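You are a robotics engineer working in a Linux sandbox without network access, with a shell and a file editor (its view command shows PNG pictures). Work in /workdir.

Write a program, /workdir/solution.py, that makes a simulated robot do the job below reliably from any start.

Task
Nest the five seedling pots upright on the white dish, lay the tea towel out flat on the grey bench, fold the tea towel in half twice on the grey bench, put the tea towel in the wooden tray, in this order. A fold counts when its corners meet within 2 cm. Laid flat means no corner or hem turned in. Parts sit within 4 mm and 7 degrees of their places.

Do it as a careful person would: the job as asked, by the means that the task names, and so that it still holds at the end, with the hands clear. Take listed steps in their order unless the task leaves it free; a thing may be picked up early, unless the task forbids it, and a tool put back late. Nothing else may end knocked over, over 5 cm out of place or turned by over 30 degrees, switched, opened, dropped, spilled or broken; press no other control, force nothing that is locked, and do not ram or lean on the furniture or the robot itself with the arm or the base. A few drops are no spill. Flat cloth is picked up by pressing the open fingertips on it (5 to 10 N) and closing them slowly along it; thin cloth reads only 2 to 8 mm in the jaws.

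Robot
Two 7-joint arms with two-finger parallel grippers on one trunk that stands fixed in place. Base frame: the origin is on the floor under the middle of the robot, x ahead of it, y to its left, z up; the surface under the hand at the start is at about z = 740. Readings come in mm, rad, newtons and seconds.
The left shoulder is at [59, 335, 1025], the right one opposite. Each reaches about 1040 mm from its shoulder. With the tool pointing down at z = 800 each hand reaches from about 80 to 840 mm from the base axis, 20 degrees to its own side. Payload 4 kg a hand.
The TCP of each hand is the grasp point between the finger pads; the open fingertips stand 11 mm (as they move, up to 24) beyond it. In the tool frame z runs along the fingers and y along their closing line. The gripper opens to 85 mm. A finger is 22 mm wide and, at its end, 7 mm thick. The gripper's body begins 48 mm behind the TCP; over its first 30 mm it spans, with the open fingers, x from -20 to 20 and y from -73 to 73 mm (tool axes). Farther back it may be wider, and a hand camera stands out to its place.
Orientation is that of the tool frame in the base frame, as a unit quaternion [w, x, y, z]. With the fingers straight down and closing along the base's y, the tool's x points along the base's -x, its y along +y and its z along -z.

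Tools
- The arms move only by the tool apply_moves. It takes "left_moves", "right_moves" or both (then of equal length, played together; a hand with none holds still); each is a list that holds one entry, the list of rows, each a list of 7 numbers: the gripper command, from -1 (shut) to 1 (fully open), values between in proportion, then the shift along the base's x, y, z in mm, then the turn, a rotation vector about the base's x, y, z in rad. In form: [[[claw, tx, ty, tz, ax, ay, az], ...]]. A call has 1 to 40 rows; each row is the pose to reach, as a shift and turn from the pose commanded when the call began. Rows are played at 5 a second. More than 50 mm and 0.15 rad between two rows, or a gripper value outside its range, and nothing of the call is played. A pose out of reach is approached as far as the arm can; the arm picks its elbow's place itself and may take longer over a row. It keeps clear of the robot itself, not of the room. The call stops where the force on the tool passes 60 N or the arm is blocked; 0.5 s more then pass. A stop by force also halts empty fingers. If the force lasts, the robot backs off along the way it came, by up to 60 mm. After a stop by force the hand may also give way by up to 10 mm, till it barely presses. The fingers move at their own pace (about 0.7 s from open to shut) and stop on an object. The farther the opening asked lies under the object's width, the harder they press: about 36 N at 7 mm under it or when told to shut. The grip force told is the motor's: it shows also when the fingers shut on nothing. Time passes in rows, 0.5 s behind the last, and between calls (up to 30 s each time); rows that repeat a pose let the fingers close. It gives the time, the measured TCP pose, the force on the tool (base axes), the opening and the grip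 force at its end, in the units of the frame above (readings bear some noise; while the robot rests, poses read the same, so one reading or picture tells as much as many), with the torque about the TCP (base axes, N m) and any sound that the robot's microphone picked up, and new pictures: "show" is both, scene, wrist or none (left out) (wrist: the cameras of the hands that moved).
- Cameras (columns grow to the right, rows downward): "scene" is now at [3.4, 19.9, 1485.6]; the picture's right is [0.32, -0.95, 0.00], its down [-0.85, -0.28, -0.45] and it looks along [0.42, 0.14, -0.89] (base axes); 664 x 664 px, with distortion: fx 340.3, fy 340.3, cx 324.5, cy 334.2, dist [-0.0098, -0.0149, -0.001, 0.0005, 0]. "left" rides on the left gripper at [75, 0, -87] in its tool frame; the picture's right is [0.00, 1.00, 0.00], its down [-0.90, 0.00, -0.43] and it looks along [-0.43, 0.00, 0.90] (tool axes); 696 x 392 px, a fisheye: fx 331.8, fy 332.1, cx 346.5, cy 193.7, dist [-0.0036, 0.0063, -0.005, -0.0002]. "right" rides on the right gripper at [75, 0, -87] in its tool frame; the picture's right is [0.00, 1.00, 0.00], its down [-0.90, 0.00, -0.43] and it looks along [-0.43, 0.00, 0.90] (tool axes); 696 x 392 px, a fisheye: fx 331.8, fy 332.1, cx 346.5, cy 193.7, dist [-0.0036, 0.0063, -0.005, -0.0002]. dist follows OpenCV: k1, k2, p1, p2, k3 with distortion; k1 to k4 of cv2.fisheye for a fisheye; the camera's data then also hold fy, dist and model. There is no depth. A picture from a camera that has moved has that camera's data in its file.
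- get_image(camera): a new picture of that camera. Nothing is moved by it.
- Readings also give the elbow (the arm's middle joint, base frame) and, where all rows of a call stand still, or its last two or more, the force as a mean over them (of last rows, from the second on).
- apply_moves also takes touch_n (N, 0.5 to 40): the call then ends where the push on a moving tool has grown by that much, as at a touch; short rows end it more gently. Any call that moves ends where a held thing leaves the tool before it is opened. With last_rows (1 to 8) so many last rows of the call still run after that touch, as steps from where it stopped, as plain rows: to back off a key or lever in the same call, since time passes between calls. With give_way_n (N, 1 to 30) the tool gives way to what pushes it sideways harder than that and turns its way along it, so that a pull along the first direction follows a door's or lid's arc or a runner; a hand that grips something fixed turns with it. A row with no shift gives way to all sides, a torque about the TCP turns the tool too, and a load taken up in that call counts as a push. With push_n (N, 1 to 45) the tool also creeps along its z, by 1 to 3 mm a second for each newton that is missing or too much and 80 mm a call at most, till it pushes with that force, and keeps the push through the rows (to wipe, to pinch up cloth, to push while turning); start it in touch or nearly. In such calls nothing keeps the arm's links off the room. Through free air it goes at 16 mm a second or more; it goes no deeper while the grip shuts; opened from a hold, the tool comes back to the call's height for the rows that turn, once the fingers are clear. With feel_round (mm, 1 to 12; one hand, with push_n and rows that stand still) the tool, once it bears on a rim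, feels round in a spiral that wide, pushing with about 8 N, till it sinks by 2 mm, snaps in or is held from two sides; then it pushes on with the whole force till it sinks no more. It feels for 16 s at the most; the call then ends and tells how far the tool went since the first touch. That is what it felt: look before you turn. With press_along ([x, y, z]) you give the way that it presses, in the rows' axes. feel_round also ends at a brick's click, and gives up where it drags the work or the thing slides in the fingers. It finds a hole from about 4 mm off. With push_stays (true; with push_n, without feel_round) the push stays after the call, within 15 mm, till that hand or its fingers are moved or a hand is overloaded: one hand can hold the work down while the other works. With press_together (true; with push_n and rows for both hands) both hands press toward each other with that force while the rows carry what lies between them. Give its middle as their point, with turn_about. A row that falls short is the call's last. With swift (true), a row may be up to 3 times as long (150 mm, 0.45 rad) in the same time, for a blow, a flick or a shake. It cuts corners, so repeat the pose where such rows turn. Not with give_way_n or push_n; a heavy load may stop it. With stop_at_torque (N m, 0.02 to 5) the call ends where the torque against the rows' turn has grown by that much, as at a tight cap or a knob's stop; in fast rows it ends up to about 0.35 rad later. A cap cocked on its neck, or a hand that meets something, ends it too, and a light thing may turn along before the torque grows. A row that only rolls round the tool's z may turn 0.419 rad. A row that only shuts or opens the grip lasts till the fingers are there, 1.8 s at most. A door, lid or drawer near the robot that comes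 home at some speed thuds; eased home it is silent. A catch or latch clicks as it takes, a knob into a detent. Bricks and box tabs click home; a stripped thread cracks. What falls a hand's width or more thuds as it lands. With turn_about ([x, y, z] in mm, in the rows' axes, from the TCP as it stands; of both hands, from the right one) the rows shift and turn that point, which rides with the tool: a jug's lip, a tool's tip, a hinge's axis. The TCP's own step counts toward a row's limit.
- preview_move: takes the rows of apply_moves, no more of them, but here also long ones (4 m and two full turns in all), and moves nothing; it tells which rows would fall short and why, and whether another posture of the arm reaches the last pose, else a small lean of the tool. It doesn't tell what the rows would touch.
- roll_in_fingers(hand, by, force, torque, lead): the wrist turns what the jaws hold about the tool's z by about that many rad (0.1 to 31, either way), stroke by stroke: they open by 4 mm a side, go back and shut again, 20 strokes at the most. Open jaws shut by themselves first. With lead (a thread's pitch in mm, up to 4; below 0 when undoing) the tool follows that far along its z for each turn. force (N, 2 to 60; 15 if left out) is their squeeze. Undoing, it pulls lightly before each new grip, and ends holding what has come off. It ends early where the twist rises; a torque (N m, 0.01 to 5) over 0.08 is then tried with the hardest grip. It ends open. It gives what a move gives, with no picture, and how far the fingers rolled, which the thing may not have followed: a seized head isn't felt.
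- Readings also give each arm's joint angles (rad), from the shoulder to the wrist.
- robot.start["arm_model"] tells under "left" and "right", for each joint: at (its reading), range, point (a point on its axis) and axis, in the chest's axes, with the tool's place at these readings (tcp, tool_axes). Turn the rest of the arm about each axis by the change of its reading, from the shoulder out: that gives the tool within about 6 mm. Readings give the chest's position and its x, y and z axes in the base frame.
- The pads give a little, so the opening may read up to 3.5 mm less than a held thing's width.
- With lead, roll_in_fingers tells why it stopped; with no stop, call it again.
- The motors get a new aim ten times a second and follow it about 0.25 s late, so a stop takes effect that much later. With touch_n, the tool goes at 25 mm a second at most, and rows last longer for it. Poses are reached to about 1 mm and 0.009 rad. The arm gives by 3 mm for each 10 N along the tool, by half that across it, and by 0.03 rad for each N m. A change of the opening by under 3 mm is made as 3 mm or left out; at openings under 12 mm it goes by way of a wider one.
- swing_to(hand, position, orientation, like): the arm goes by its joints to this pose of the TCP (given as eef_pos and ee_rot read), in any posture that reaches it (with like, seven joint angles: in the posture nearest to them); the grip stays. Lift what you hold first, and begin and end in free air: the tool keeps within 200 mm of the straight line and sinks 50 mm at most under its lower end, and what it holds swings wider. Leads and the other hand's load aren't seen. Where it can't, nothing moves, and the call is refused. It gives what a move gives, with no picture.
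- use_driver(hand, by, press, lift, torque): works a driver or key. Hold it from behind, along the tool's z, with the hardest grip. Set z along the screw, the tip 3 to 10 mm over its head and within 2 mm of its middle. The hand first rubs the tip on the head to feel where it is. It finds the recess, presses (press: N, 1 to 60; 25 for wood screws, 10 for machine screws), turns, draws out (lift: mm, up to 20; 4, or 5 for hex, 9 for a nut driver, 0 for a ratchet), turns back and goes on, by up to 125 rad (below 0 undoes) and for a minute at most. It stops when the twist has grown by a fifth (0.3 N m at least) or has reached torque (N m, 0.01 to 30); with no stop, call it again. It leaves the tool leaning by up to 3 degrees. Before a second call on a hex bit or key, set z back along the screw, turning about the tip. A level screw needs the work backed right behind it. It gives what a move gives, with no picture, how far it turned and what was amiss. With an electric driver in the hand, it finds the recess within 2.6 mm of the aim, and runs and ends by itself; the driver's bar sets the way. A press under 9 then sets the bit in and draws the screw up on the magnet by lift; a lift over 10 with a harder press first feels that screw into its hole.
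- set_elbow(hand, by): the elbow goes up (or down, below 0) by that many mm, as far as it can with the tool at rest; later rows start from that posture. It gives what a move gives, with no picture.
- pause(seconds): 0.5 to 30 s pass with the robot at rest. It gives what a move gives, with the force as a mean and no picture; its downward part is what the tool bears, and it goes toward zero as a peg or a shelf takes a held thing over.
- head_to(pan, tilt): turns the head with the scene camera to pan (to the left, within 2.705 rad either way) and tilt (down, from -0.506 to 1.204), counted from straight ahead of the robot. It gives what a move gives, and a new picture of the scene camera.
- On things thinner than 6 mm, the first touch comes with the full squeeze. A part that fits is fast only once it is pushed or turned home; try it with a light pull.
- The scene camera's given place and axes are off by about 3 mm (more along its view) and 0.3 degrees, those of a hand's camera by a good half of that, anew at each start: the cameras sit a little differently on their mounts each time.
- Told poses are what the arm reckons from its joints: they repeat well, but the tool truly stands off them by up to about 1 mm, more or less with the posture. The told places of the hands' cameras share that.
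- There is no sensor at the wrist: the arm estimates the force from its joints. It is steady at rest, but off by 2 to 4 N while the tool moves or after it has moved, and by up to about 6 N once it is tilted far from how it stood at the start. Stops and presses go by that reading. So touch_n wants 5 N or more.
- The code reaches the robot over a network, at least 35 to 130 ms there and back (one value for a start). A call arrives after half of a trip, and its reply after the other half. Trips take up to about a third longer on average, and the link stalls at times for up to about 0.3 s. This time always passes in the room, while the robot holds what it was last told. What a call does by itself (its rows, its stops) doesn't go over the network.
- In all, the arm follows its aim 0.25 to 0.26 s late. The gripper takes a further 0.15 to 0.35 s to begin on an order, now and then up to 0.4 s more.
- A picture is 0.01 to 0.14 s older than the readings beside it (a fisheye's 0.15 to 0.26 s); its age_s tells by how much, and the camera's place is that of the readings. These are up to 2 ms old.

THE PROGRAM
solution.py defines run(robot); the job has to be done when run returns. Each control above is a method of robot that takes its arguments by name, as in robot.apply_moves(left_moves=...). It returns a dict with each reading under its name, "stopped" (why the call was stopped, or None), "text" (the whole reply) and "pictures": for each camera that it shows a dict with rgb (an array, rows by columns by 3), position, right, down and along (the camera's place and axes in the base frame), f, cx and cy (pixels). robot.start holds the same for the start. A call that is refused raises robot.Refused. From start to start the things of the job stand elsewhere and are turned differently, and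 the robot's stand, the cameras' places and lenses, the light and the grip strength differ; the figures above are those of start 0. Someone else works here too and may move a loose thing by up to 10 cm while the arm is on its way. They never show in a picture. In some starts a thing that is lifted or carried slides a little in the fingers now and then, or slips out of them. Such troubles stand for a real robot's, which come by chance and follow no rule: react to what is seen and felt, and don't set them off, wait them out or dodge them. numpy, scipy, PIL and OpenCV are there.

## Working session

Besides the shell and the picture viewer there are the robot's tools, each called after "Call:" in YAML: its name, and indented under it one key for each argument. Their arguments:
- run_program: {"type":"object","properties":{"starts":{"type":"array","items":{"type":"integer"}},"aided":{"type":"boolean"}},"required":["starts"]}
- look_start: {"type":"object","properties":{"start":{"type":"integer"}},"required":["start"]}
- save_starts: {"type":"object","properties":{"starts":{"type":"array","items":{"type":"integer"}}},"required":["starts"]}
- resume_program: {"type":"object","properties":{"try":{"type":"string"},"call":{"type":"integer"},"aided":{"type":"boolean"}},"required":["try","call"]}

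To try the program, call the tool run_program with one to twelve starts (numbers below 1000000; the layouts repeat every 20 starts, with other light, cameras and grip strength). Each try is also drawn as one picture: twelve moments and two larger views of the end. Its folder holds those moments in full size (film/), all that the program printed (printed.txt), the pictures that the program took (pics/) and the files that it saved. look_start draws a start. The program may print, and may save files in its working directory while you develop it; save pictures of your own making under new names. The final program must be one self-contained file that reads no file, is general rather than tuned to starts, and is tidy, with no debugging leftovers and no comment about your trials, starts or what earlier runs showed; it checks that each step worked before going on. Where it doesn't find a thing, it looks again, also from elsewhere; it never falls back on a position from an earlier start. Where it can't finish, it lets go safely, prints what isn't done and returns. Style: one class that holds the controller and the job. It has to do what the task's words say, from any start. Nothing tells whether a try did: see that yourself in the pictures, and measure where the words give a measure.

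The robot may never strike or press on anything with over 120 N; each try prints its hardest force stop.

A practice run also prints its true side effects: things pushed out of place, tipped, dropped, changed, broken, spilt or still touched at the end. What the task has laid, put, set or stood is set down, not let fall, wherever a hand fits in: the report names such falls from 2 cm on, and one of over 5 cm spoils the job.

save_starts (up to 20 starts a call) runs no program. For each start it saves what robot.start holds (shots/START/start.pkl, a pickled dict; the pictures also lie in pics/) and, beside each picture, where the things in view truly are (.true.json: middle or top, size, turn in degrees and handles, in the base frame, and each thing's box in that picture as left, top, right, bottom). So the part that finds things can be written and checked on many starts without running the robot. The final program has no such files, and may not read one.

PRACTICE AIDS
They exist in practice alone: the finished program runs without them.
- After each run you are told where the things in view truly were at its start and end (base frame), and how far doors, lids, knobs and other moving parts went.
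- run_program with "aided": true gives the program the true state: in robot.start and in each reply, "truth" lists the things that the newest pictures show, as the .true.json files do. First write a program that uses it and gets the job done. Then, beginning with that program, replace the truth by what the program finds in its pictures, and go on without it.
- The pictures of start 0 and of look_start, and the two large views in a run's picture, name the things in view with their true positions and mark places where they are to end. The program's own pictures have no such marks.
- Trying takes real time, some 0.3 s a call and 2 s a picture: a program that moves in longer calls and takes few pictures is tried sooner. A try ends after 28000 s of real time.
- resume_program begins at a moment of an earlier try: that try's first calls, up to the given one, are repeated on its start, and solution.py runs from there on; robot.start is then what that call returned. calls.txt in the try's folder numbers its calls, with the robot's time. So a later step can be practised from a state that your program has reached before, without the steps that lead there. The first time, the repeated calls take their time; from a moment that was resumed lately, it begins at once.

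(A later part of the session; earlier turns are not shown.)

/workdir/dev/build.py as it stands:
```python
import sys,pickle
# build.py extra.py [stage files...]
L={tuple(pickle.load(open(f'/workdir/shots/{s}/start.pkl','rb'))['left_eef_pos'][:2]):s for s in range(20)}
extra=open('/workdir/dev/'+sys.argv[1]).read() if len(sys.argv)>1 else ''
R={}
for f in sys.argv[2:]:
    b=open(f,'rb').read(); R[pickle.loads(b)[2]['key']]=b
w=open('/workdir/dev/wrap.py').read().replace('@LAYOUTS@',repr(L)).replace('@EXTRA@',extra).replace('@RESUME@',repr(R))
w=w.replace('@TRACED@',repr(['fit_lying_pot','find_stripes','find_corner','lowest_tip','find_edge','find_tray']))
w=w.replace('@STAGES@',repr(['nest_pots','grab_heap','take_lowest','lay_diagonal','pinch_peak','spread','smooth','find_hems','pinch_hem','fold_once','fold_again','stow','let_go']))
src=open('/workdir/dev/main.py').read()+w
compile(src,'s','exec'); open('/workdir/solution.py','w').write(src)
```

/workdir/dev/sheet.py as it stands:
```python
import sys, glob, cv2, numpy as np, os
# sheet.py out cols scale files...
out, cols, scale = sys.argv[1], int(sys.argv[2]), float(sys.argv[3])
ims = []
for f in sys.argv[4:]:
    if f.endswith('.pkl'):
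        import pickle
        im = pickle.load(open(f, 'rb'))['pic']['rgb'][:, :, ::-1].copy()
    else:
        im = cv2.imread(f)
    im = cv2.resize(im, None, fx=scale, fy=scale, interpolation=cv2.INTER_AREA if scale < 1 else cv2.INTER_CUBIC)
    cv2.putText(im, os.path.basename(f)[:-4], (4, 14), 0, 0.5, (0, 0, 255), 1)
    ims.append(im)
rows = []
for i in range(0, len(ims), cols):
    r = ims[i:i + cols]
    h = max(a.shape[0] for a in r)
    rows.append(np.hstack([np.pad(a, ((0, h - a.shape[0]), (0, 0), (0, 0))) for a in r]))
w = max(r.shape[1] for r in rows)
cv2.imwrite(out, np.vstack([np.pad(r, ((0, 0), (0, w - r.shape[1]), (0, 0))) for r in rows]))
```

View /tmp/a.png

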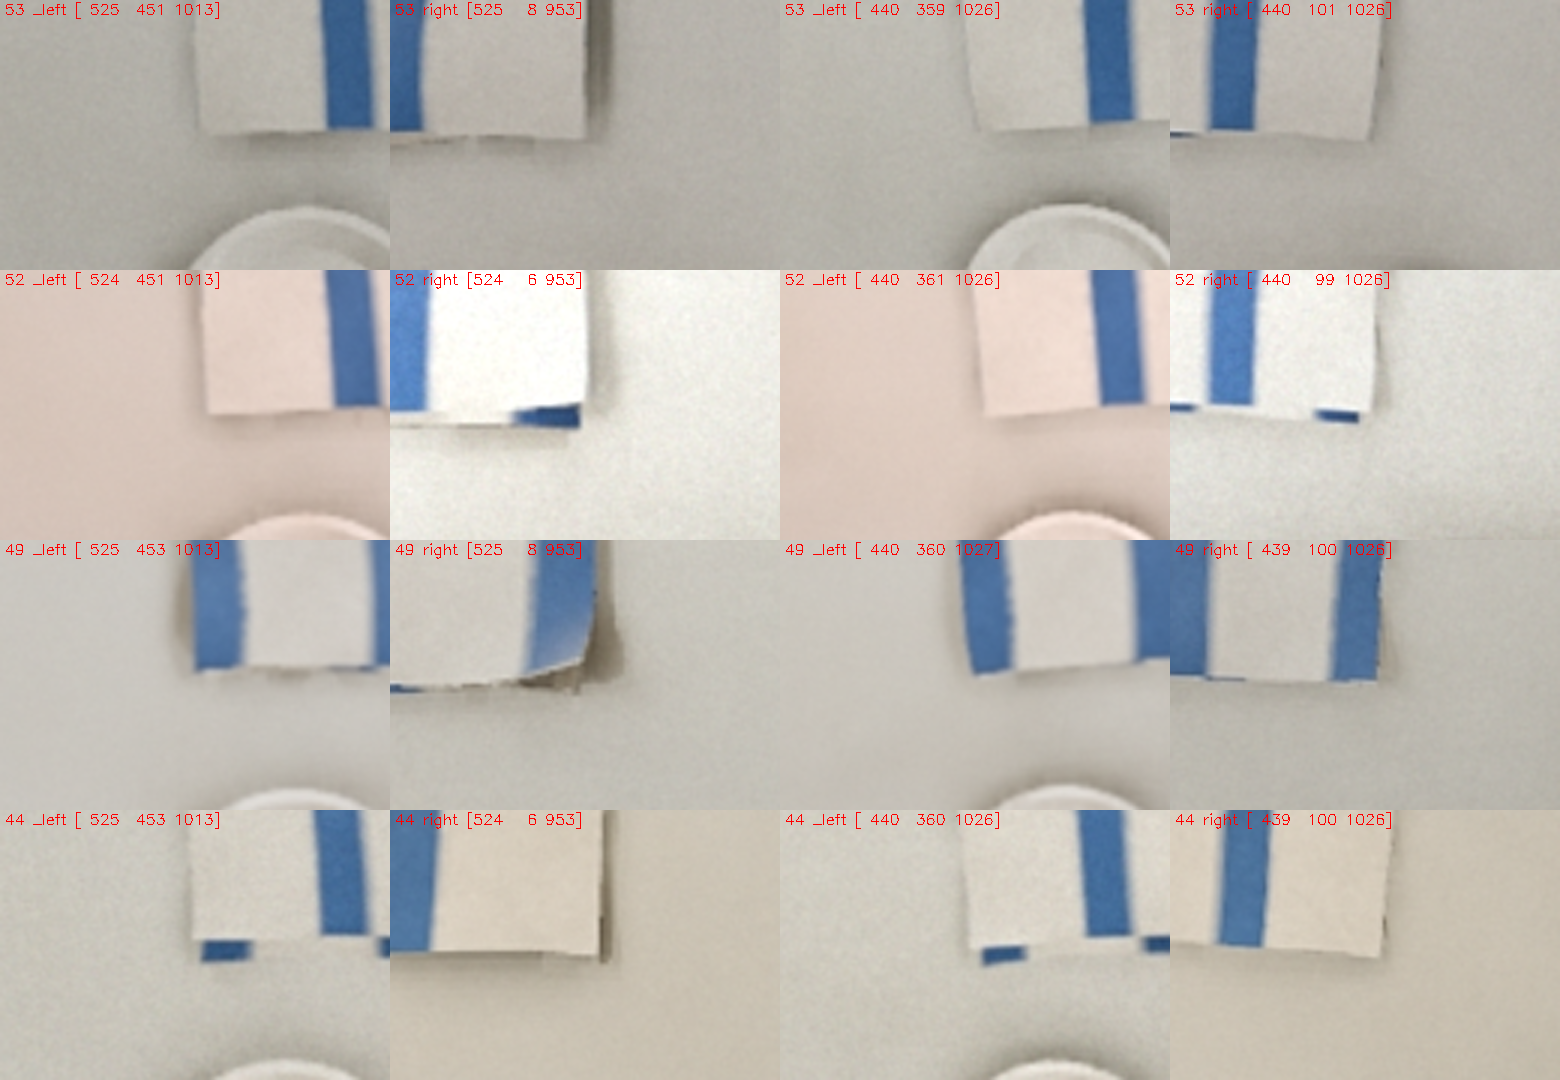

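```bash
cd /workdir && awk '/== smooth/{p=1} /== fold_again/{p=0} p' runs/021_start53/log.txt | grep -E "^    s|find_corner" | cut -c1-150; python dev/sheet.py /tmp/a.png 3 0.8 $(ls runs/021_start53/s*fold_once*scene.pkl | sed -n '1,3p') $(ls runs/021_start52/s*fold_once*scene.pkl | sed -n '1,3p')
```

```text
    s054_view_sides_870_left [[164, 45, 603], [528, 66, 741], [502, 413, 741], [160, 369, 598]] open 0.71
    s055_view_sides_870_right [[164, 45, 603], [528, 66, 741], [502, 413, 741], [160, 369, 598]] open 0.71
      find_corner -> (501.2+410.3j, <-174.3, True, True)
      find_corner -> (527.5+69.4j, <-176.3, True, True)
    s056_view_sides_870_left [[201, 51, 742], [698, 44, 741], [699, 392, 741], [222, 381, 754]] open 1.0
    s057_view_sides_870_right [[201, 51, 742], [698, 44, 741], [699, 392, 741], [222, 381, 754]] open 1.0
      find_corner -> (699.5+388.4j, <-179.2, True, True)
      find_corner -> (696.0+45.7j, <177.8, True, True)
      find_corner -> (201.2+386.5j, <1.7, False, True)
      find_corner -> (199.9+52.9j, <-1.4, False, True)
    s058_fold_once_938_scene [[553, 60, 818], [570, 60, 822], [550, 404, 818], [532, 391, 839]] open 0.07
    s059_fold_once_939_scene [[542, 59, 818], [548, 60, 821], [542, 404, 817], [522, 391, 838]] open 0.07
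    s060_fold_once_940_scene [[680, 58, 758], [700, 59, 765], [693, 404, 762], [669, 391, 778]] open 0.09
    s061_fold_once_942_scene [[534, 58, 741], [536, 57, 742], [535, 405, 741], [516, 386, 741]] open 0.49
    s062_survey_half_1243_left [[534, 58, 741], [536, 57, 742], [535, 405, 741], [516, 386, 741]] open 0.51
    s063_survey_half_1243_right [[534, 58, 741], [536, 57, 742], [535, 405, 741], [516, 386, 741]] open 0.51
    s064_survey_half_957_left [[534, 58, 741], [536, 57, 742], [535, 405, 741], [516, 386, 741]] open 0.51
    s065_survey_half_957_right [[534, 58, 741], [536, 57, 742], [535, 405, 741], [516, 386, 741]] open 0.51
```

View /tmp/a.png

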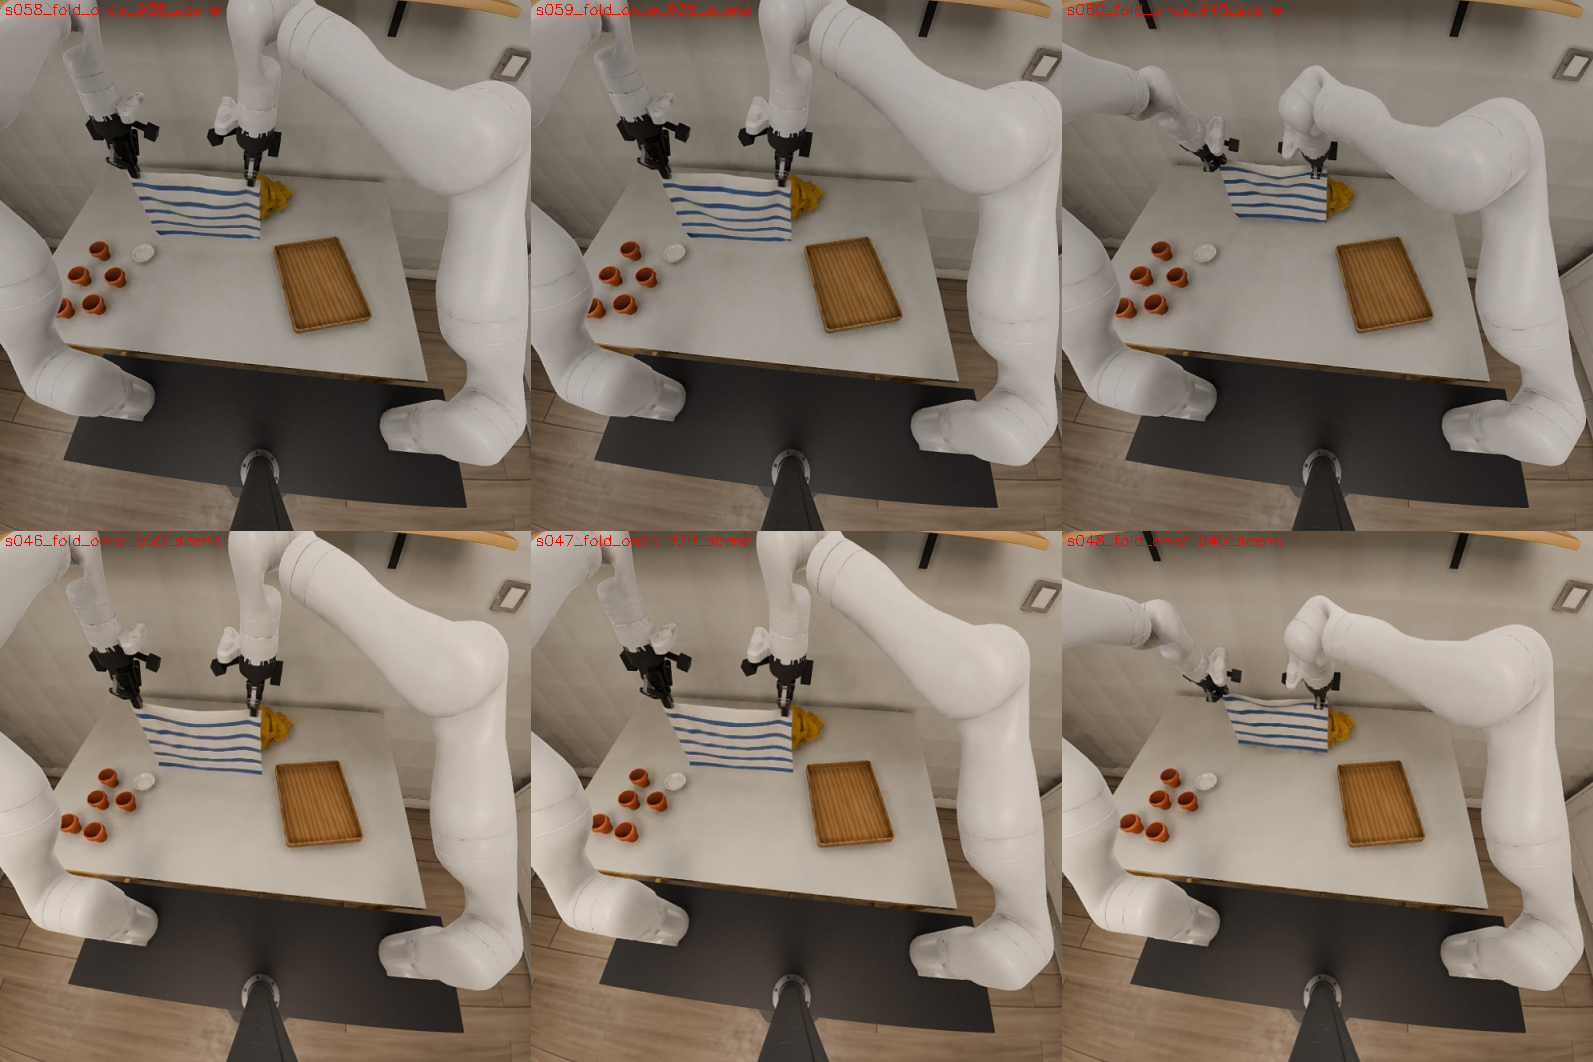

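```bash
cd /workdir; wc -l dev/main.py dev/wrap.py dev/x9.py dev/build.py; sed -n 1,420p dev/main.py
```

```text
 1102 dev/main.py
  121 dev/wrap.py
   84 dev/x9.py
   12 dev/build.py
 1319 total
"""Nest the seedling pots on the dish, lay the tea towel flat, fold it twice and put it in the tray.

Places and directions in a plane are complex numbers, x + iy in the base frame. A hand's pose is the
place and height of its shut fingertips, the bearing of its camera, its lean and its opening.
"""
from collections import namedtuple
from contextlib import suppress

import cv2
import numpy as np
from scipy import ndimage, optimize
from scipy.spatial.transform import Rotation

HANDS = ("left", "right")
OTHER = {"left": "right", "right": "left"}
SIDE = {"left": 1, "right": -1}
INWARD = {"left": -np.pi / 2, "right": np.pi / 2}
SHOULDER = {"left": 59 + 335j, "right": 59 - 335j}
SHOULDER_Z = 1025.0
TIP = 24.0
WRIST = 334.0
BENCH = 740.0
FOOT = 540 + 0j

POT_RADIUS, POT_HEIGHT, POT_PITCH, POTS = 29.0, 56.0, 18.0, 5
POT_PARTS = (((8.5, 29.0), (-8.5, 29.0)), ((-8.5, 24.5), (-47.5, 17.0)))
LYING_TILT, LYING_COLLAR = 1.26, 30.0
DISH_RADIUS, DISH_HEIGHT, DISH_FLOOR = 37.0, 12.0, 4.0
LENGTH, WIDTH = 492.0, 340.0
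FOLDED_LENGTH, FOLDED_WIDTH = 244.0, 166.0
PERIOD, BAND = 49.2, 13.0
PEAK = 2.18
TAIL = 20.0
SWAY = (0.17, 0.34, 0.17, 0, -0.24, 0, 0.12, 0, -0.05, 0)
HEM = {False: BAND / 2, True: PERIOD - BAND / 2}

Corner = namedtuple("Corner", "at axis white out")


class Trouble(Exception):
    """A step did not work."""


def pose(at=np.nan, z=np.nan, yaw=np.nan, lean=np.nan, gap=np.nan):
    """A way point; what is left out stays as it is."""
    return np.array([at, z, yaw, lean, gap], complex)


def heading(angle):
    return np.exp(1j * angle)


def unit(vector):
    return vector / max(abs(vector), 1e-9)


def tilt(lean):
    return Rotation.from_rotvec([lean.imag, -lean.real, 0])


def tool_frame(way):
    """The TCP and the rotation of a pose."""
    turn = tilt(way[3]) * Rotation.from_euler("xz", [np.pi, way[2].real])
    return np.array([way[0].real, way[0].imag, way[1].real]) - turn.apply([0, 0, TIP]), turn


def level(z):
    """The map from places to points of a level plane."""
    return lambda at: np.stack([at.real, at.imag, np.full(np.shape(at), float(z))], -1)


def upright(foot, along):
    """The map from (length + i height) to points of an upright plane."""
    return lambda at: np.stack([foot.real + along.real * at.real, foot.imag + along.imag * at.real, at.imag], -1)


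def grid(u0, u1, v0, v1, step):
    return np.arange(u0, u1 + 0.01, step)[:, None] + 1j * np.arange(v0, v1 + 0.01, step)


def project(pic, points):
    rel = points - pic["position"]
    x, y, z = rel @ pic["right"], rel @ pic["down"], rel @ pic["along"]
    k = pic["dist"]
    if pic["model"] == "fisheye":
        r = np.hypot(x, y) + 1e-9
        t = np.arctan2(r, z)
        scale = t * np.polyval([k[3], k[2], k[1], k[0], 1], t * t) / r
        u, v = x * scale, y * scale
    else:
        a, b = x / np.maximum(z, 1e-3), y / np.maximum(z, 1e-3)
        r2 = np.minimum(a * a + b * b, 2.5)
        scale = np.polyval([k[4], k[1], k[0], 1], r2)
        u = a * scale + 2 * k[2] * a * b + k[3] * (r2 + 2 * a * a)
        v = b * scale + k[2] * (r2 + 2 * b * b) + 2 * k[3] * a * b
    return np.clip(pic["f"] * u + pic["cx"], -9, 9999), np.clip(pic["fy"] * v + pic["cy"], -9, 9999)


def sample(pic, layer, points):
    """A layer of the picture at a 2-D array of points; NaN where they are out of view."""
    u, v = project(pic, points)
    return cv2.remap(pic[layer], u.astype(np.float32), v.astype(np.float32), cv2.INTER_LINEAR, borderValue=np.nan)


def with_layers(pic):
    """Adds colour layers that are measured against the bench, so light and colour cast drop out."""
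    pic = dict(pic, colour=cv2.GaussianBlur(np.asarray(pic["rgb"], np.float32), (0, 0), 0.6) + 4)
    seen = sample(pic, "colour", level(BENCH)(grid(220, 900, -400, 750, 12))).reshape(-1, 3)
    seen = seen[np.all(seen > 0, axis=1)]
    if len(seen) < 50:
        seen = pic["colour"].reshape(-1, 3)
    white = np.median(seen[seen.min(1) >= np.median(seen.min(1))], 0)
    red, green, blue = np.moveaxis(pic["colour"] / white, 2, 0).astype(np.float32)
    dark = np.maximum(red, blue) < 0.22
    pic["light"] = np.log((red + green + blue) / 3)
    pic["red"] = np.log(red / green)
    pic["yellow"] = np.log(green / blue)
    pic["blue"] = np.where(dark, np.nan, np.clip((1 - red / blue) / 0.55, 0, 1)).astype(np.float32)
    return pic


def descend(cost, start, step):
    simplex = start + np.vstack([np.zeros(len(start)), step * np.eye(len(start))])
    return optimize.minimize(cost, start, method="Nelder-Mead", options=dict(initial_simplex=simplex, xatol=0.2))


def camera_place(pic):
    return complex(*pic["position"][:2])


def fit_rim(pic, layer, guess, z, radius, spread):
    """Fits a circle to where a layer falls off, on the side away from the camera.

    Gives its centre, the height at which it has the known radius, and the share of it that fits.
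    """
    centre, size = guess, radius
    for reach in (8, 4):
        rays = unit(centre - camera_place(pic)) * heading(np.linspace(-spread, spread, 60))
        steps = size + np.arange(-reach, reach, 0.25)
        values = sample(pic, layer, level(z)(centre + rays[:, None] * steps))
        if layer == "red":
            values = np.minimum(values, 0.55)
        fall = -ndimage.gaussian_filter1d(np.nan_to_num(values, nan=9), 3, axis=1, order=1)
        edge = centre + rays * steps[fall.argmax(1)]
        fit = optimize.least_squares(lambda p: abs(edge - p[0] - 1j * p[1]) - p[2],
                                     [centre.real, centre.imag, size], loss="cauchy", f_scale=0.5)
        centre, size = complex(*fit.x[:2]), fit.x[2]
    scale = radius / size
    good = (abs(fit.fun) < 1.0) & (fall.max(1) > 0.003)
    return (camera_place(pic) + (centre - camera_place(pic)) * scale,
            pic["position"][2] + (z - pic["position"][2]) * scale, good.mean())


def ring(inner, outer, step):
    half = step * np.ceil(outer / step)
    r = abs(grid(-half, half, -half, half, step))
    mask = ((r >= inner) & (r <= outer)).astype(np.float32)
    return mask / mask.sum()


def find_pots(pic, z):
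    """Places of the pot rims that show at a height."""
    cells = grid(170, 900, -450, 900, 2.0)
    clay = (sample(pic, "red", level(z)(cells)) > 0.45).astype(np.float32)
    inside = cv2.filter2D(clay, -1, ring(0, POT_RADIUS - 2, 2.0))
    score = inside - 0.6 * cv2.filter2D(clay, -1, ring(POT_RADIUS + 1, POT_RADIUS + 7, 2.0))
    pots = []
    while score.max() > 0.55:
        pots.append(cells.flat[score.argmax()])
        score[abs(cells - pots[-1]) < 1.8 * POT_RADIUS] = 0
    return pots


def fit_lying_pot(pic, guess):
    """The middle of a lying pot's collar, the bearing of its mouth, and the share of its outline that fits."""
    clay, circle = pic["red"] > 0.25, heading(np.arange(20) * np.pi / 10)
    parts = [np.vstack([level(z)(radius * circle) for z, radius in part]) for part in POT_PARTS]

    def misfit(p):
        drawn = np.zeros(clay.shape, np.uint8)
        for part in parts:
            points = tilt(-LYING_TILT * heading(p[2] / 30)).apply(part) + [p[0], p[1], BENCH + LYING_COLLAR]
            cv2.fillConvexPoly(drawn, cv2.convexHull(np.c_[project(pic, points)].round().astype(np.int32)), 1)
        return -clay[drawn > 0].sum() / max(drawn.sum(), 1)

    starts = [np.array([at.real, at.imag, 30 * angle]) for angle in np.arange(8) * np.pi / 4
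              for at in [guess + 12 * heading(angle)]]
    fit = min((descend(misfit, start, 8) for start in starts), key=lambda fit: fit.fun)
    return complex(*fit.x[:2]), fit.x[2] / 30, -fit.fun


def find_edge(pic, around):
    """How far ahead the bench begins."""
    cells = around.imag * 1j + grid(130, 260, -150, 150, 1.0)
    light = np.nan_to_num(sample(pic, "light", level(BENCH)(cells)))
    return np.median(cells.real[ndimage.gaussian_filter1d(light, 2, axis=0, order=1).argmax(0), 0])


def find_tray(pic):
    """The tray's middle, its long axis, its length and its width, or None."""
    cells = grid(190, 900, -550, 750, 2.0)
    red, yellow = (sample(pic, layer, level(BENCH + 28)(cells)) for layer in ("red", "yellow"))
    wood = ndimage.binary_opening((red > 0.17) & (red < 0.5) & (yellow > 0.3) & (yellow < 1.0), np.ones((4, 4)))
    labels, _ = ndimage.label(wood)
    for k in np.argsort(-np.bincount(labels.ravel())[1:])[:3]:
        spots = cells[labels == k + 1]
        centre, size, angle = cv2.minAreaRect(np.c_[spots.real, spots.imag].astype(np.float32))
        if 200 < min(size) < 275 and 280 < max(size) < 350:
            axis = heading(np.radians(angle)) * (1 if size[0] > size[1] else 1j)
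            return complex(*centre), axis * np.sign(axis.real), max(size), min(size)
    return None


def find_dish(pic, around, reach):
    """The best match for a colourless disc that is lighter than its surround all the way round."""
    cells = around + grid(-reach - 45, reach + 45, -reach - 45, reach + 45, 1.5)
    points = level(BENCH + DISH_HEIGHT)(cells)
    light = sample(pic, "light", points)
    plain = (abs(sample(pic, "red", points)) < 0.15) & (light > -0.8)
    light = cv2.GaussianBlur(np.where(plain, light, np.nan), (0, 0), 0.8)
    steps = []
    for ray in heading(np.arange(24) * np.pi / 12):
        inner, outer = (ray * r / 1.5 for r in (DISH_RADIUS - 3, DISH_RADIUS + 3))
        steps.append(np.roll(light, (-round(inner.real), -round(inner.imag)), (0, 1))
                     - np.roll(light, (-round(outer.real), -round(outer.imag)), (0, 1)))
    score = np.clip(np.nan_to_num(steps), -0.1, 0.06).mean(0) / 0.06
    score[cv2.filter2D(plain.astype(np.float32), -1, ring(0, DISH_RADIUS - 4, 1.5)) < 0.9] = 0
    score[abs(cells - around) > reach] = 0
    return cells.flat[score.argmax()], score.max()


def stripe_depth(at, count, width):
    """How far inside the stripes a place is; the first stripe runs from 0 to i * width."""
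    nearest = np.clip(np.round(at.real / PERIOD), 0, count - 1) * PERIOD
    return np.minimum(BAND / 2 - abs(at.real - nearest), abs(width) / 2 - abs(at.imag - width / 2))


def find_stripes(pic, plane, count, width, window, guess, reach, angles):
    """Fits the part of the stripe pattern inside a window.

    Gives the end of the first stripe, the direction across the stripes, and how well they fit (0 to 1).
    """
    step = 3.0
    cells = grid(*window, step)
    middle = cells.mean()
    pattern = np.clip(stripe_depth(cells, count, width) / 2, -1, 1).astype(np.float32)
    reach = step * round(reach / step)
    wide = grid(window[0] - reach, window[1] + reach, window[2] - reach, window[3] + reach, step)
    best = (-np.inf,)
    for angle in angles:
        blue = np.nan_to_num(sample(pic, "blue", plane(guess + heading(angle) * (wide - middle))))
        _, score, _, (j, i) = cv2.minMaxLoc(cv2.matchTemplate(blue, pattern, cv2.TM_CCORR))
        if score > best[0]:
            best = score, guess + heading(angle) * (wide[i, j] - cells[0, 0]), angle
    cells = grid(*window, 1.5)
    depth = stripe_depth(cells, count, width)
    pattern = np.clip(depth / 2, -1, 1)
    arm = abs(cells[0, 0] - middle)

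    def seen(p):
        return np.nan_to_num(sample(pic, "blue", plane(complex(p[0], p[1]) + heading(p[2] / arm) * (cells - middle))))

    fit = descend(lambda p: -(seen(p) * pattern).mean(), np.array([best[1].real, best[1].imag, best[2] * arm]), 3)
    blue = seen(fit.x) > 0.5
    quality = blue[depth > 2.5].mean() - blue[depth < -3].sum() / (depth > 0).sum()
    axis = heading(fit.x[2] / arm)
    return complex(*fit.x[:2]) - axis * middle, axis, quality


def sharp_rise(profile):
    """The highest rise near the middle of a profile, over and above the slope beside it."""
    smooth = ndimage.uniform_filter1d(profile, 4)
    rise = smooth[6:] - smooth[:-6]
    return (rise[6:-6] - np.maximum(np.minimum(rise[:-12], rise[12:]), 0)).max()


def white_corner(pic, tip, axis, side):
    """Whether both edges of a white corner show at a place, and whether they run on right to its tip.

    They are compared with the long edge between the first two stripes.
    """
    cells = grid(-14, 80, -14, 66, 1.0)
    points = level(BENCH + 2)(tip + axis * (cells.real + 1j * side * cells.imag))
    light, red, yellow = (sample(pic, layer, points) for layer in ("light", "red", "yellow"))
    if not (light[16:43] > np.median(light[39:43]) - 0.45).all() or yellow[16:43].max() > 0.4:
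        return False, False
    cloth = light + 2 * red + yellow
    least = np.fmax(0.01, np.array([0.3, 0.2]) * sharp_rise(cloth[69:94, :29].mean(0)))
    edges = sharp_rise(cloth[18:43, :29].mean(0)), sharp_rise(cloth[:29, 22:].mean(1))
    ends = sharp_rise(cloth[16:29, :29].mean(0)), sharp_rise(cloth[:29, 16:29].mean(1))
    return all(edges > least), sum(ends) > min(sum(edges) / 2, 0.04)


def find_corner(pic, guess, side, bearings, reach, least=0.6):
    """A corner of the towel: its place, its long edge's direction, whether its hem is white and its tip lies out."""
    window = (-51, 60, *sorted((-30 * side, 70 * side)))
    end, axis, quality = find_stripes(pic, level(BENCH + 2), 2, side * WIDTH, window, guess, reach, bearings)
    if quality < least:
        raise Trouble("a corner of the towel does not show")
    white, out = map(bool, white_corner(pic, end - axis * HEM[True], axis, side))
    if not white:
        tip = level(BENCH + 2)(end + axis * grid(-3, 3, *sorted((4 * side, 14 * side)), 1.0))
        out = bool(sample(pic, "blue", tip).mean() > 0.5)
    return Corner(end - axis * HEM[white], axis, white, out)


def side_by_side(left, right, distance):
    """Whether two places lie across the bench from each other, about as far apart as they do on the flat towel."""
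    return -70 < abs(left - right) - distance < 25 and abs(np.angle((left - right) / 1j)) < 0.5


def soundness(hem):
    """How many of three things hold for a hem: either tip lies out, and the two are a full width apart."""
    return hem["left"].out + hem["right"].out + int(abs(abs(hem["left"].at - hem["right"].at) - WIDTH) < 14)


def lies_flat(hems):
    """Whether both hems are sound and a full length apart, one white and one blue."""
    if sum(map(soundness, hems.values())) < 6:
        return False
    far, near = hems[1], hems[-1]
    return far["left"].white == far["right"].white and all(
        abs(abs(far[hand].at - near[hand].at) - LENGTH) < 12 and far[hand].white != near[hand].white for hand in HANDS)


def stripe_reach(pic, z, start, along, out):
    """How far the stripes of any layer reach beyond a line, at the near and at the far end of the folded towel."""
    cells = grid(-10, FOLDED_LENGTH + 10, -45, 45, 1.0)
    blue = sample(pic, "blue", level(z)(start + along * cells.real + out * cells.imag)) > 0.5
    reach = np.where(ndimage.binary_opening(blue, np.ones((5, 1))), cells.imag + 0.5, -45).max(1)
    return np.array([reach[:80].max(), reach[-115:].max()])


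def hanging_outline(before, after, plane, cells):
    """For each column of an upright plane, how far down the cloth has come between two pictures."""
    points = plane(cells)
    old, new = (np.sqrt(np.exp(sample(pic, "light", points))) * 2 for pic in (before, after))
    plain = [(sample(pic, "red", points) < 0.2) & (sample(pic, "yellow", points) < 0.35) for pic in (before, after)]
    blue = sample(after, "blue", points) > 0.5
    change = new - old * np.nanmedian(new / old)
    sharp, busy = (np.nan_to_num(ndimage.gaussian_gradient_magnitude(layer, 1.2)) for layer in (change, old))
    sharp = (sharp > max(0.008, 3.5 * np.median(sharp)) + 0.2 * busy) & ndimage.binary_erosion(plain[1], iterations=4)
    cloth = ndimage.binary_opening(sharp | plain[1] & (abs(change) > 0.2) | blue, np.ones((2, 2)))
    labels, _ = ndimage.label(ndimage.binary_dilation(cloth, iterations=2))
    joined = np.bincount(labels.ravel(), (blue | cloth & (cells.imag > cells.imag.max() - 45)).ravel()) > 30
    return np.where(joined[labels] & cloth, cells.imag + 3, np.inf).min(1)


def lowest_tip(outlines, heights, eye, plane, cells):
    """The lowest tip of a cloth that was seen at three heights, or None; a nearer tip seems to sink faster."""
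    across, last = cells.real[:, 0], outlines[-1]
    tips = []
    for k in np.flatnonzero((last == ndimage.minimum_filter1d(last, 31)) & (last < last.min() + 40)):
        column = across[(abs(across - across[k]) < 15) & (last < last[k] + 3)].mean()
        seen = np.array([outline[abs(across - column) < 9].min() for outline in outlines])
        if np.isfinite(seen).all() and abs(seen[0] + seen[2] - 2 * seen[1]) < 7:
            depth = (heights[0] - heights[2]) / max(seen[0] - seen[2], 1)
            if 0.45 < depth < 1.6:
                tips.append(eye + depth * (plane(np.array(column + 1j * seen[2])) - eye))
    return min(tips, key=lambda tip: tip[2], default=None)


class Job:
    def __init__(self, robot):
        self.robot = robot
        self.now = robot.start
        self.yaw = {hand: np.pi for hand in HANDS}
        self.gap = {hand: 85.0 for hand in HANDS}
        self.nested = 0
        self.skew = 0

    # Moving and looking

    def state(self, hand):
        w, x, y, z = self.now[hand + "_ee_rot"]
        turn = Rotation.from_quat([x, y, z, w])
        axis = turn.apply([0, 0, 1])
        tip = np.array(self.now[hand + "_eef_pos"]) + TIP * axis
        lean = unit(complex(*axis[:2])) * np.arccos(np.clip(-axis[2], -1, 1))
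        side = complex(*(tilt(lean).inv() * turn).apply([1, 0, 0])[:2])
        self.yaw[hand] += np.angle(side / heading(self.yaw[hand]))
        return pose(complex(*tip[:2]), tip[2], self.yaw[hand], lean, self.gap[hand])

    def place(self, hand):
        return self.state(hand)[0]

    def height(self, hand):
        return self.state(hand)[1].real

    def opening(self, hand):
        return self.now[hand + "_finger_gap"]

    def move(self, ways, step=44.0, hold=0, **options):
        """Takes the hands together through their way points; False where the robot stopped early."""
        goals, legs = {hand: self.state(hand) for hand in ways}, []
        for k in range(max(map(len, ways.values()))):
            points = {hand: way[min(k, len(way) - 1)] for hand, way in ways.items()}
            goals = {hand: np.where(np.isnan(points[hand]), goals[hand], points[hand]) for hand in ways}
            legs.append(goals)
        while legs:
            rows = [{hand: self.state(hand) for hand in ways}]
            while legs and len(rows) <= 34:
                here, there = rows[-1], legs[0]
                change = [abs(there[hand] - here[hand]) for hand in ways]
                count = int(np.ceil(max(max(np.hypot(c[0], c[1]) / step, (c[2] + c[3]) / 0.14, 1) for c in change)))
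                fits = min(count, 35 - len(rows))
                rows += [{hand: here[hand] + (there[hand] - here[hand]) * (k + 1) / count for hand in ways}
                         for k in range(fits)]
                if fits == count:
                    legs.pop(0)
            if not self.play(rows + ([] if legs else rows[-1:] * hold), options):
                return False
            if legs and self.miss(rows[-1]) > 40:
                raise Trouble("a pose is out of reach")
        if not options and self.miss(goals) > 25:
            raise Trouble("a pose is out of reach")
        return True

    def play(self, rows, options):
        moves = {}
```

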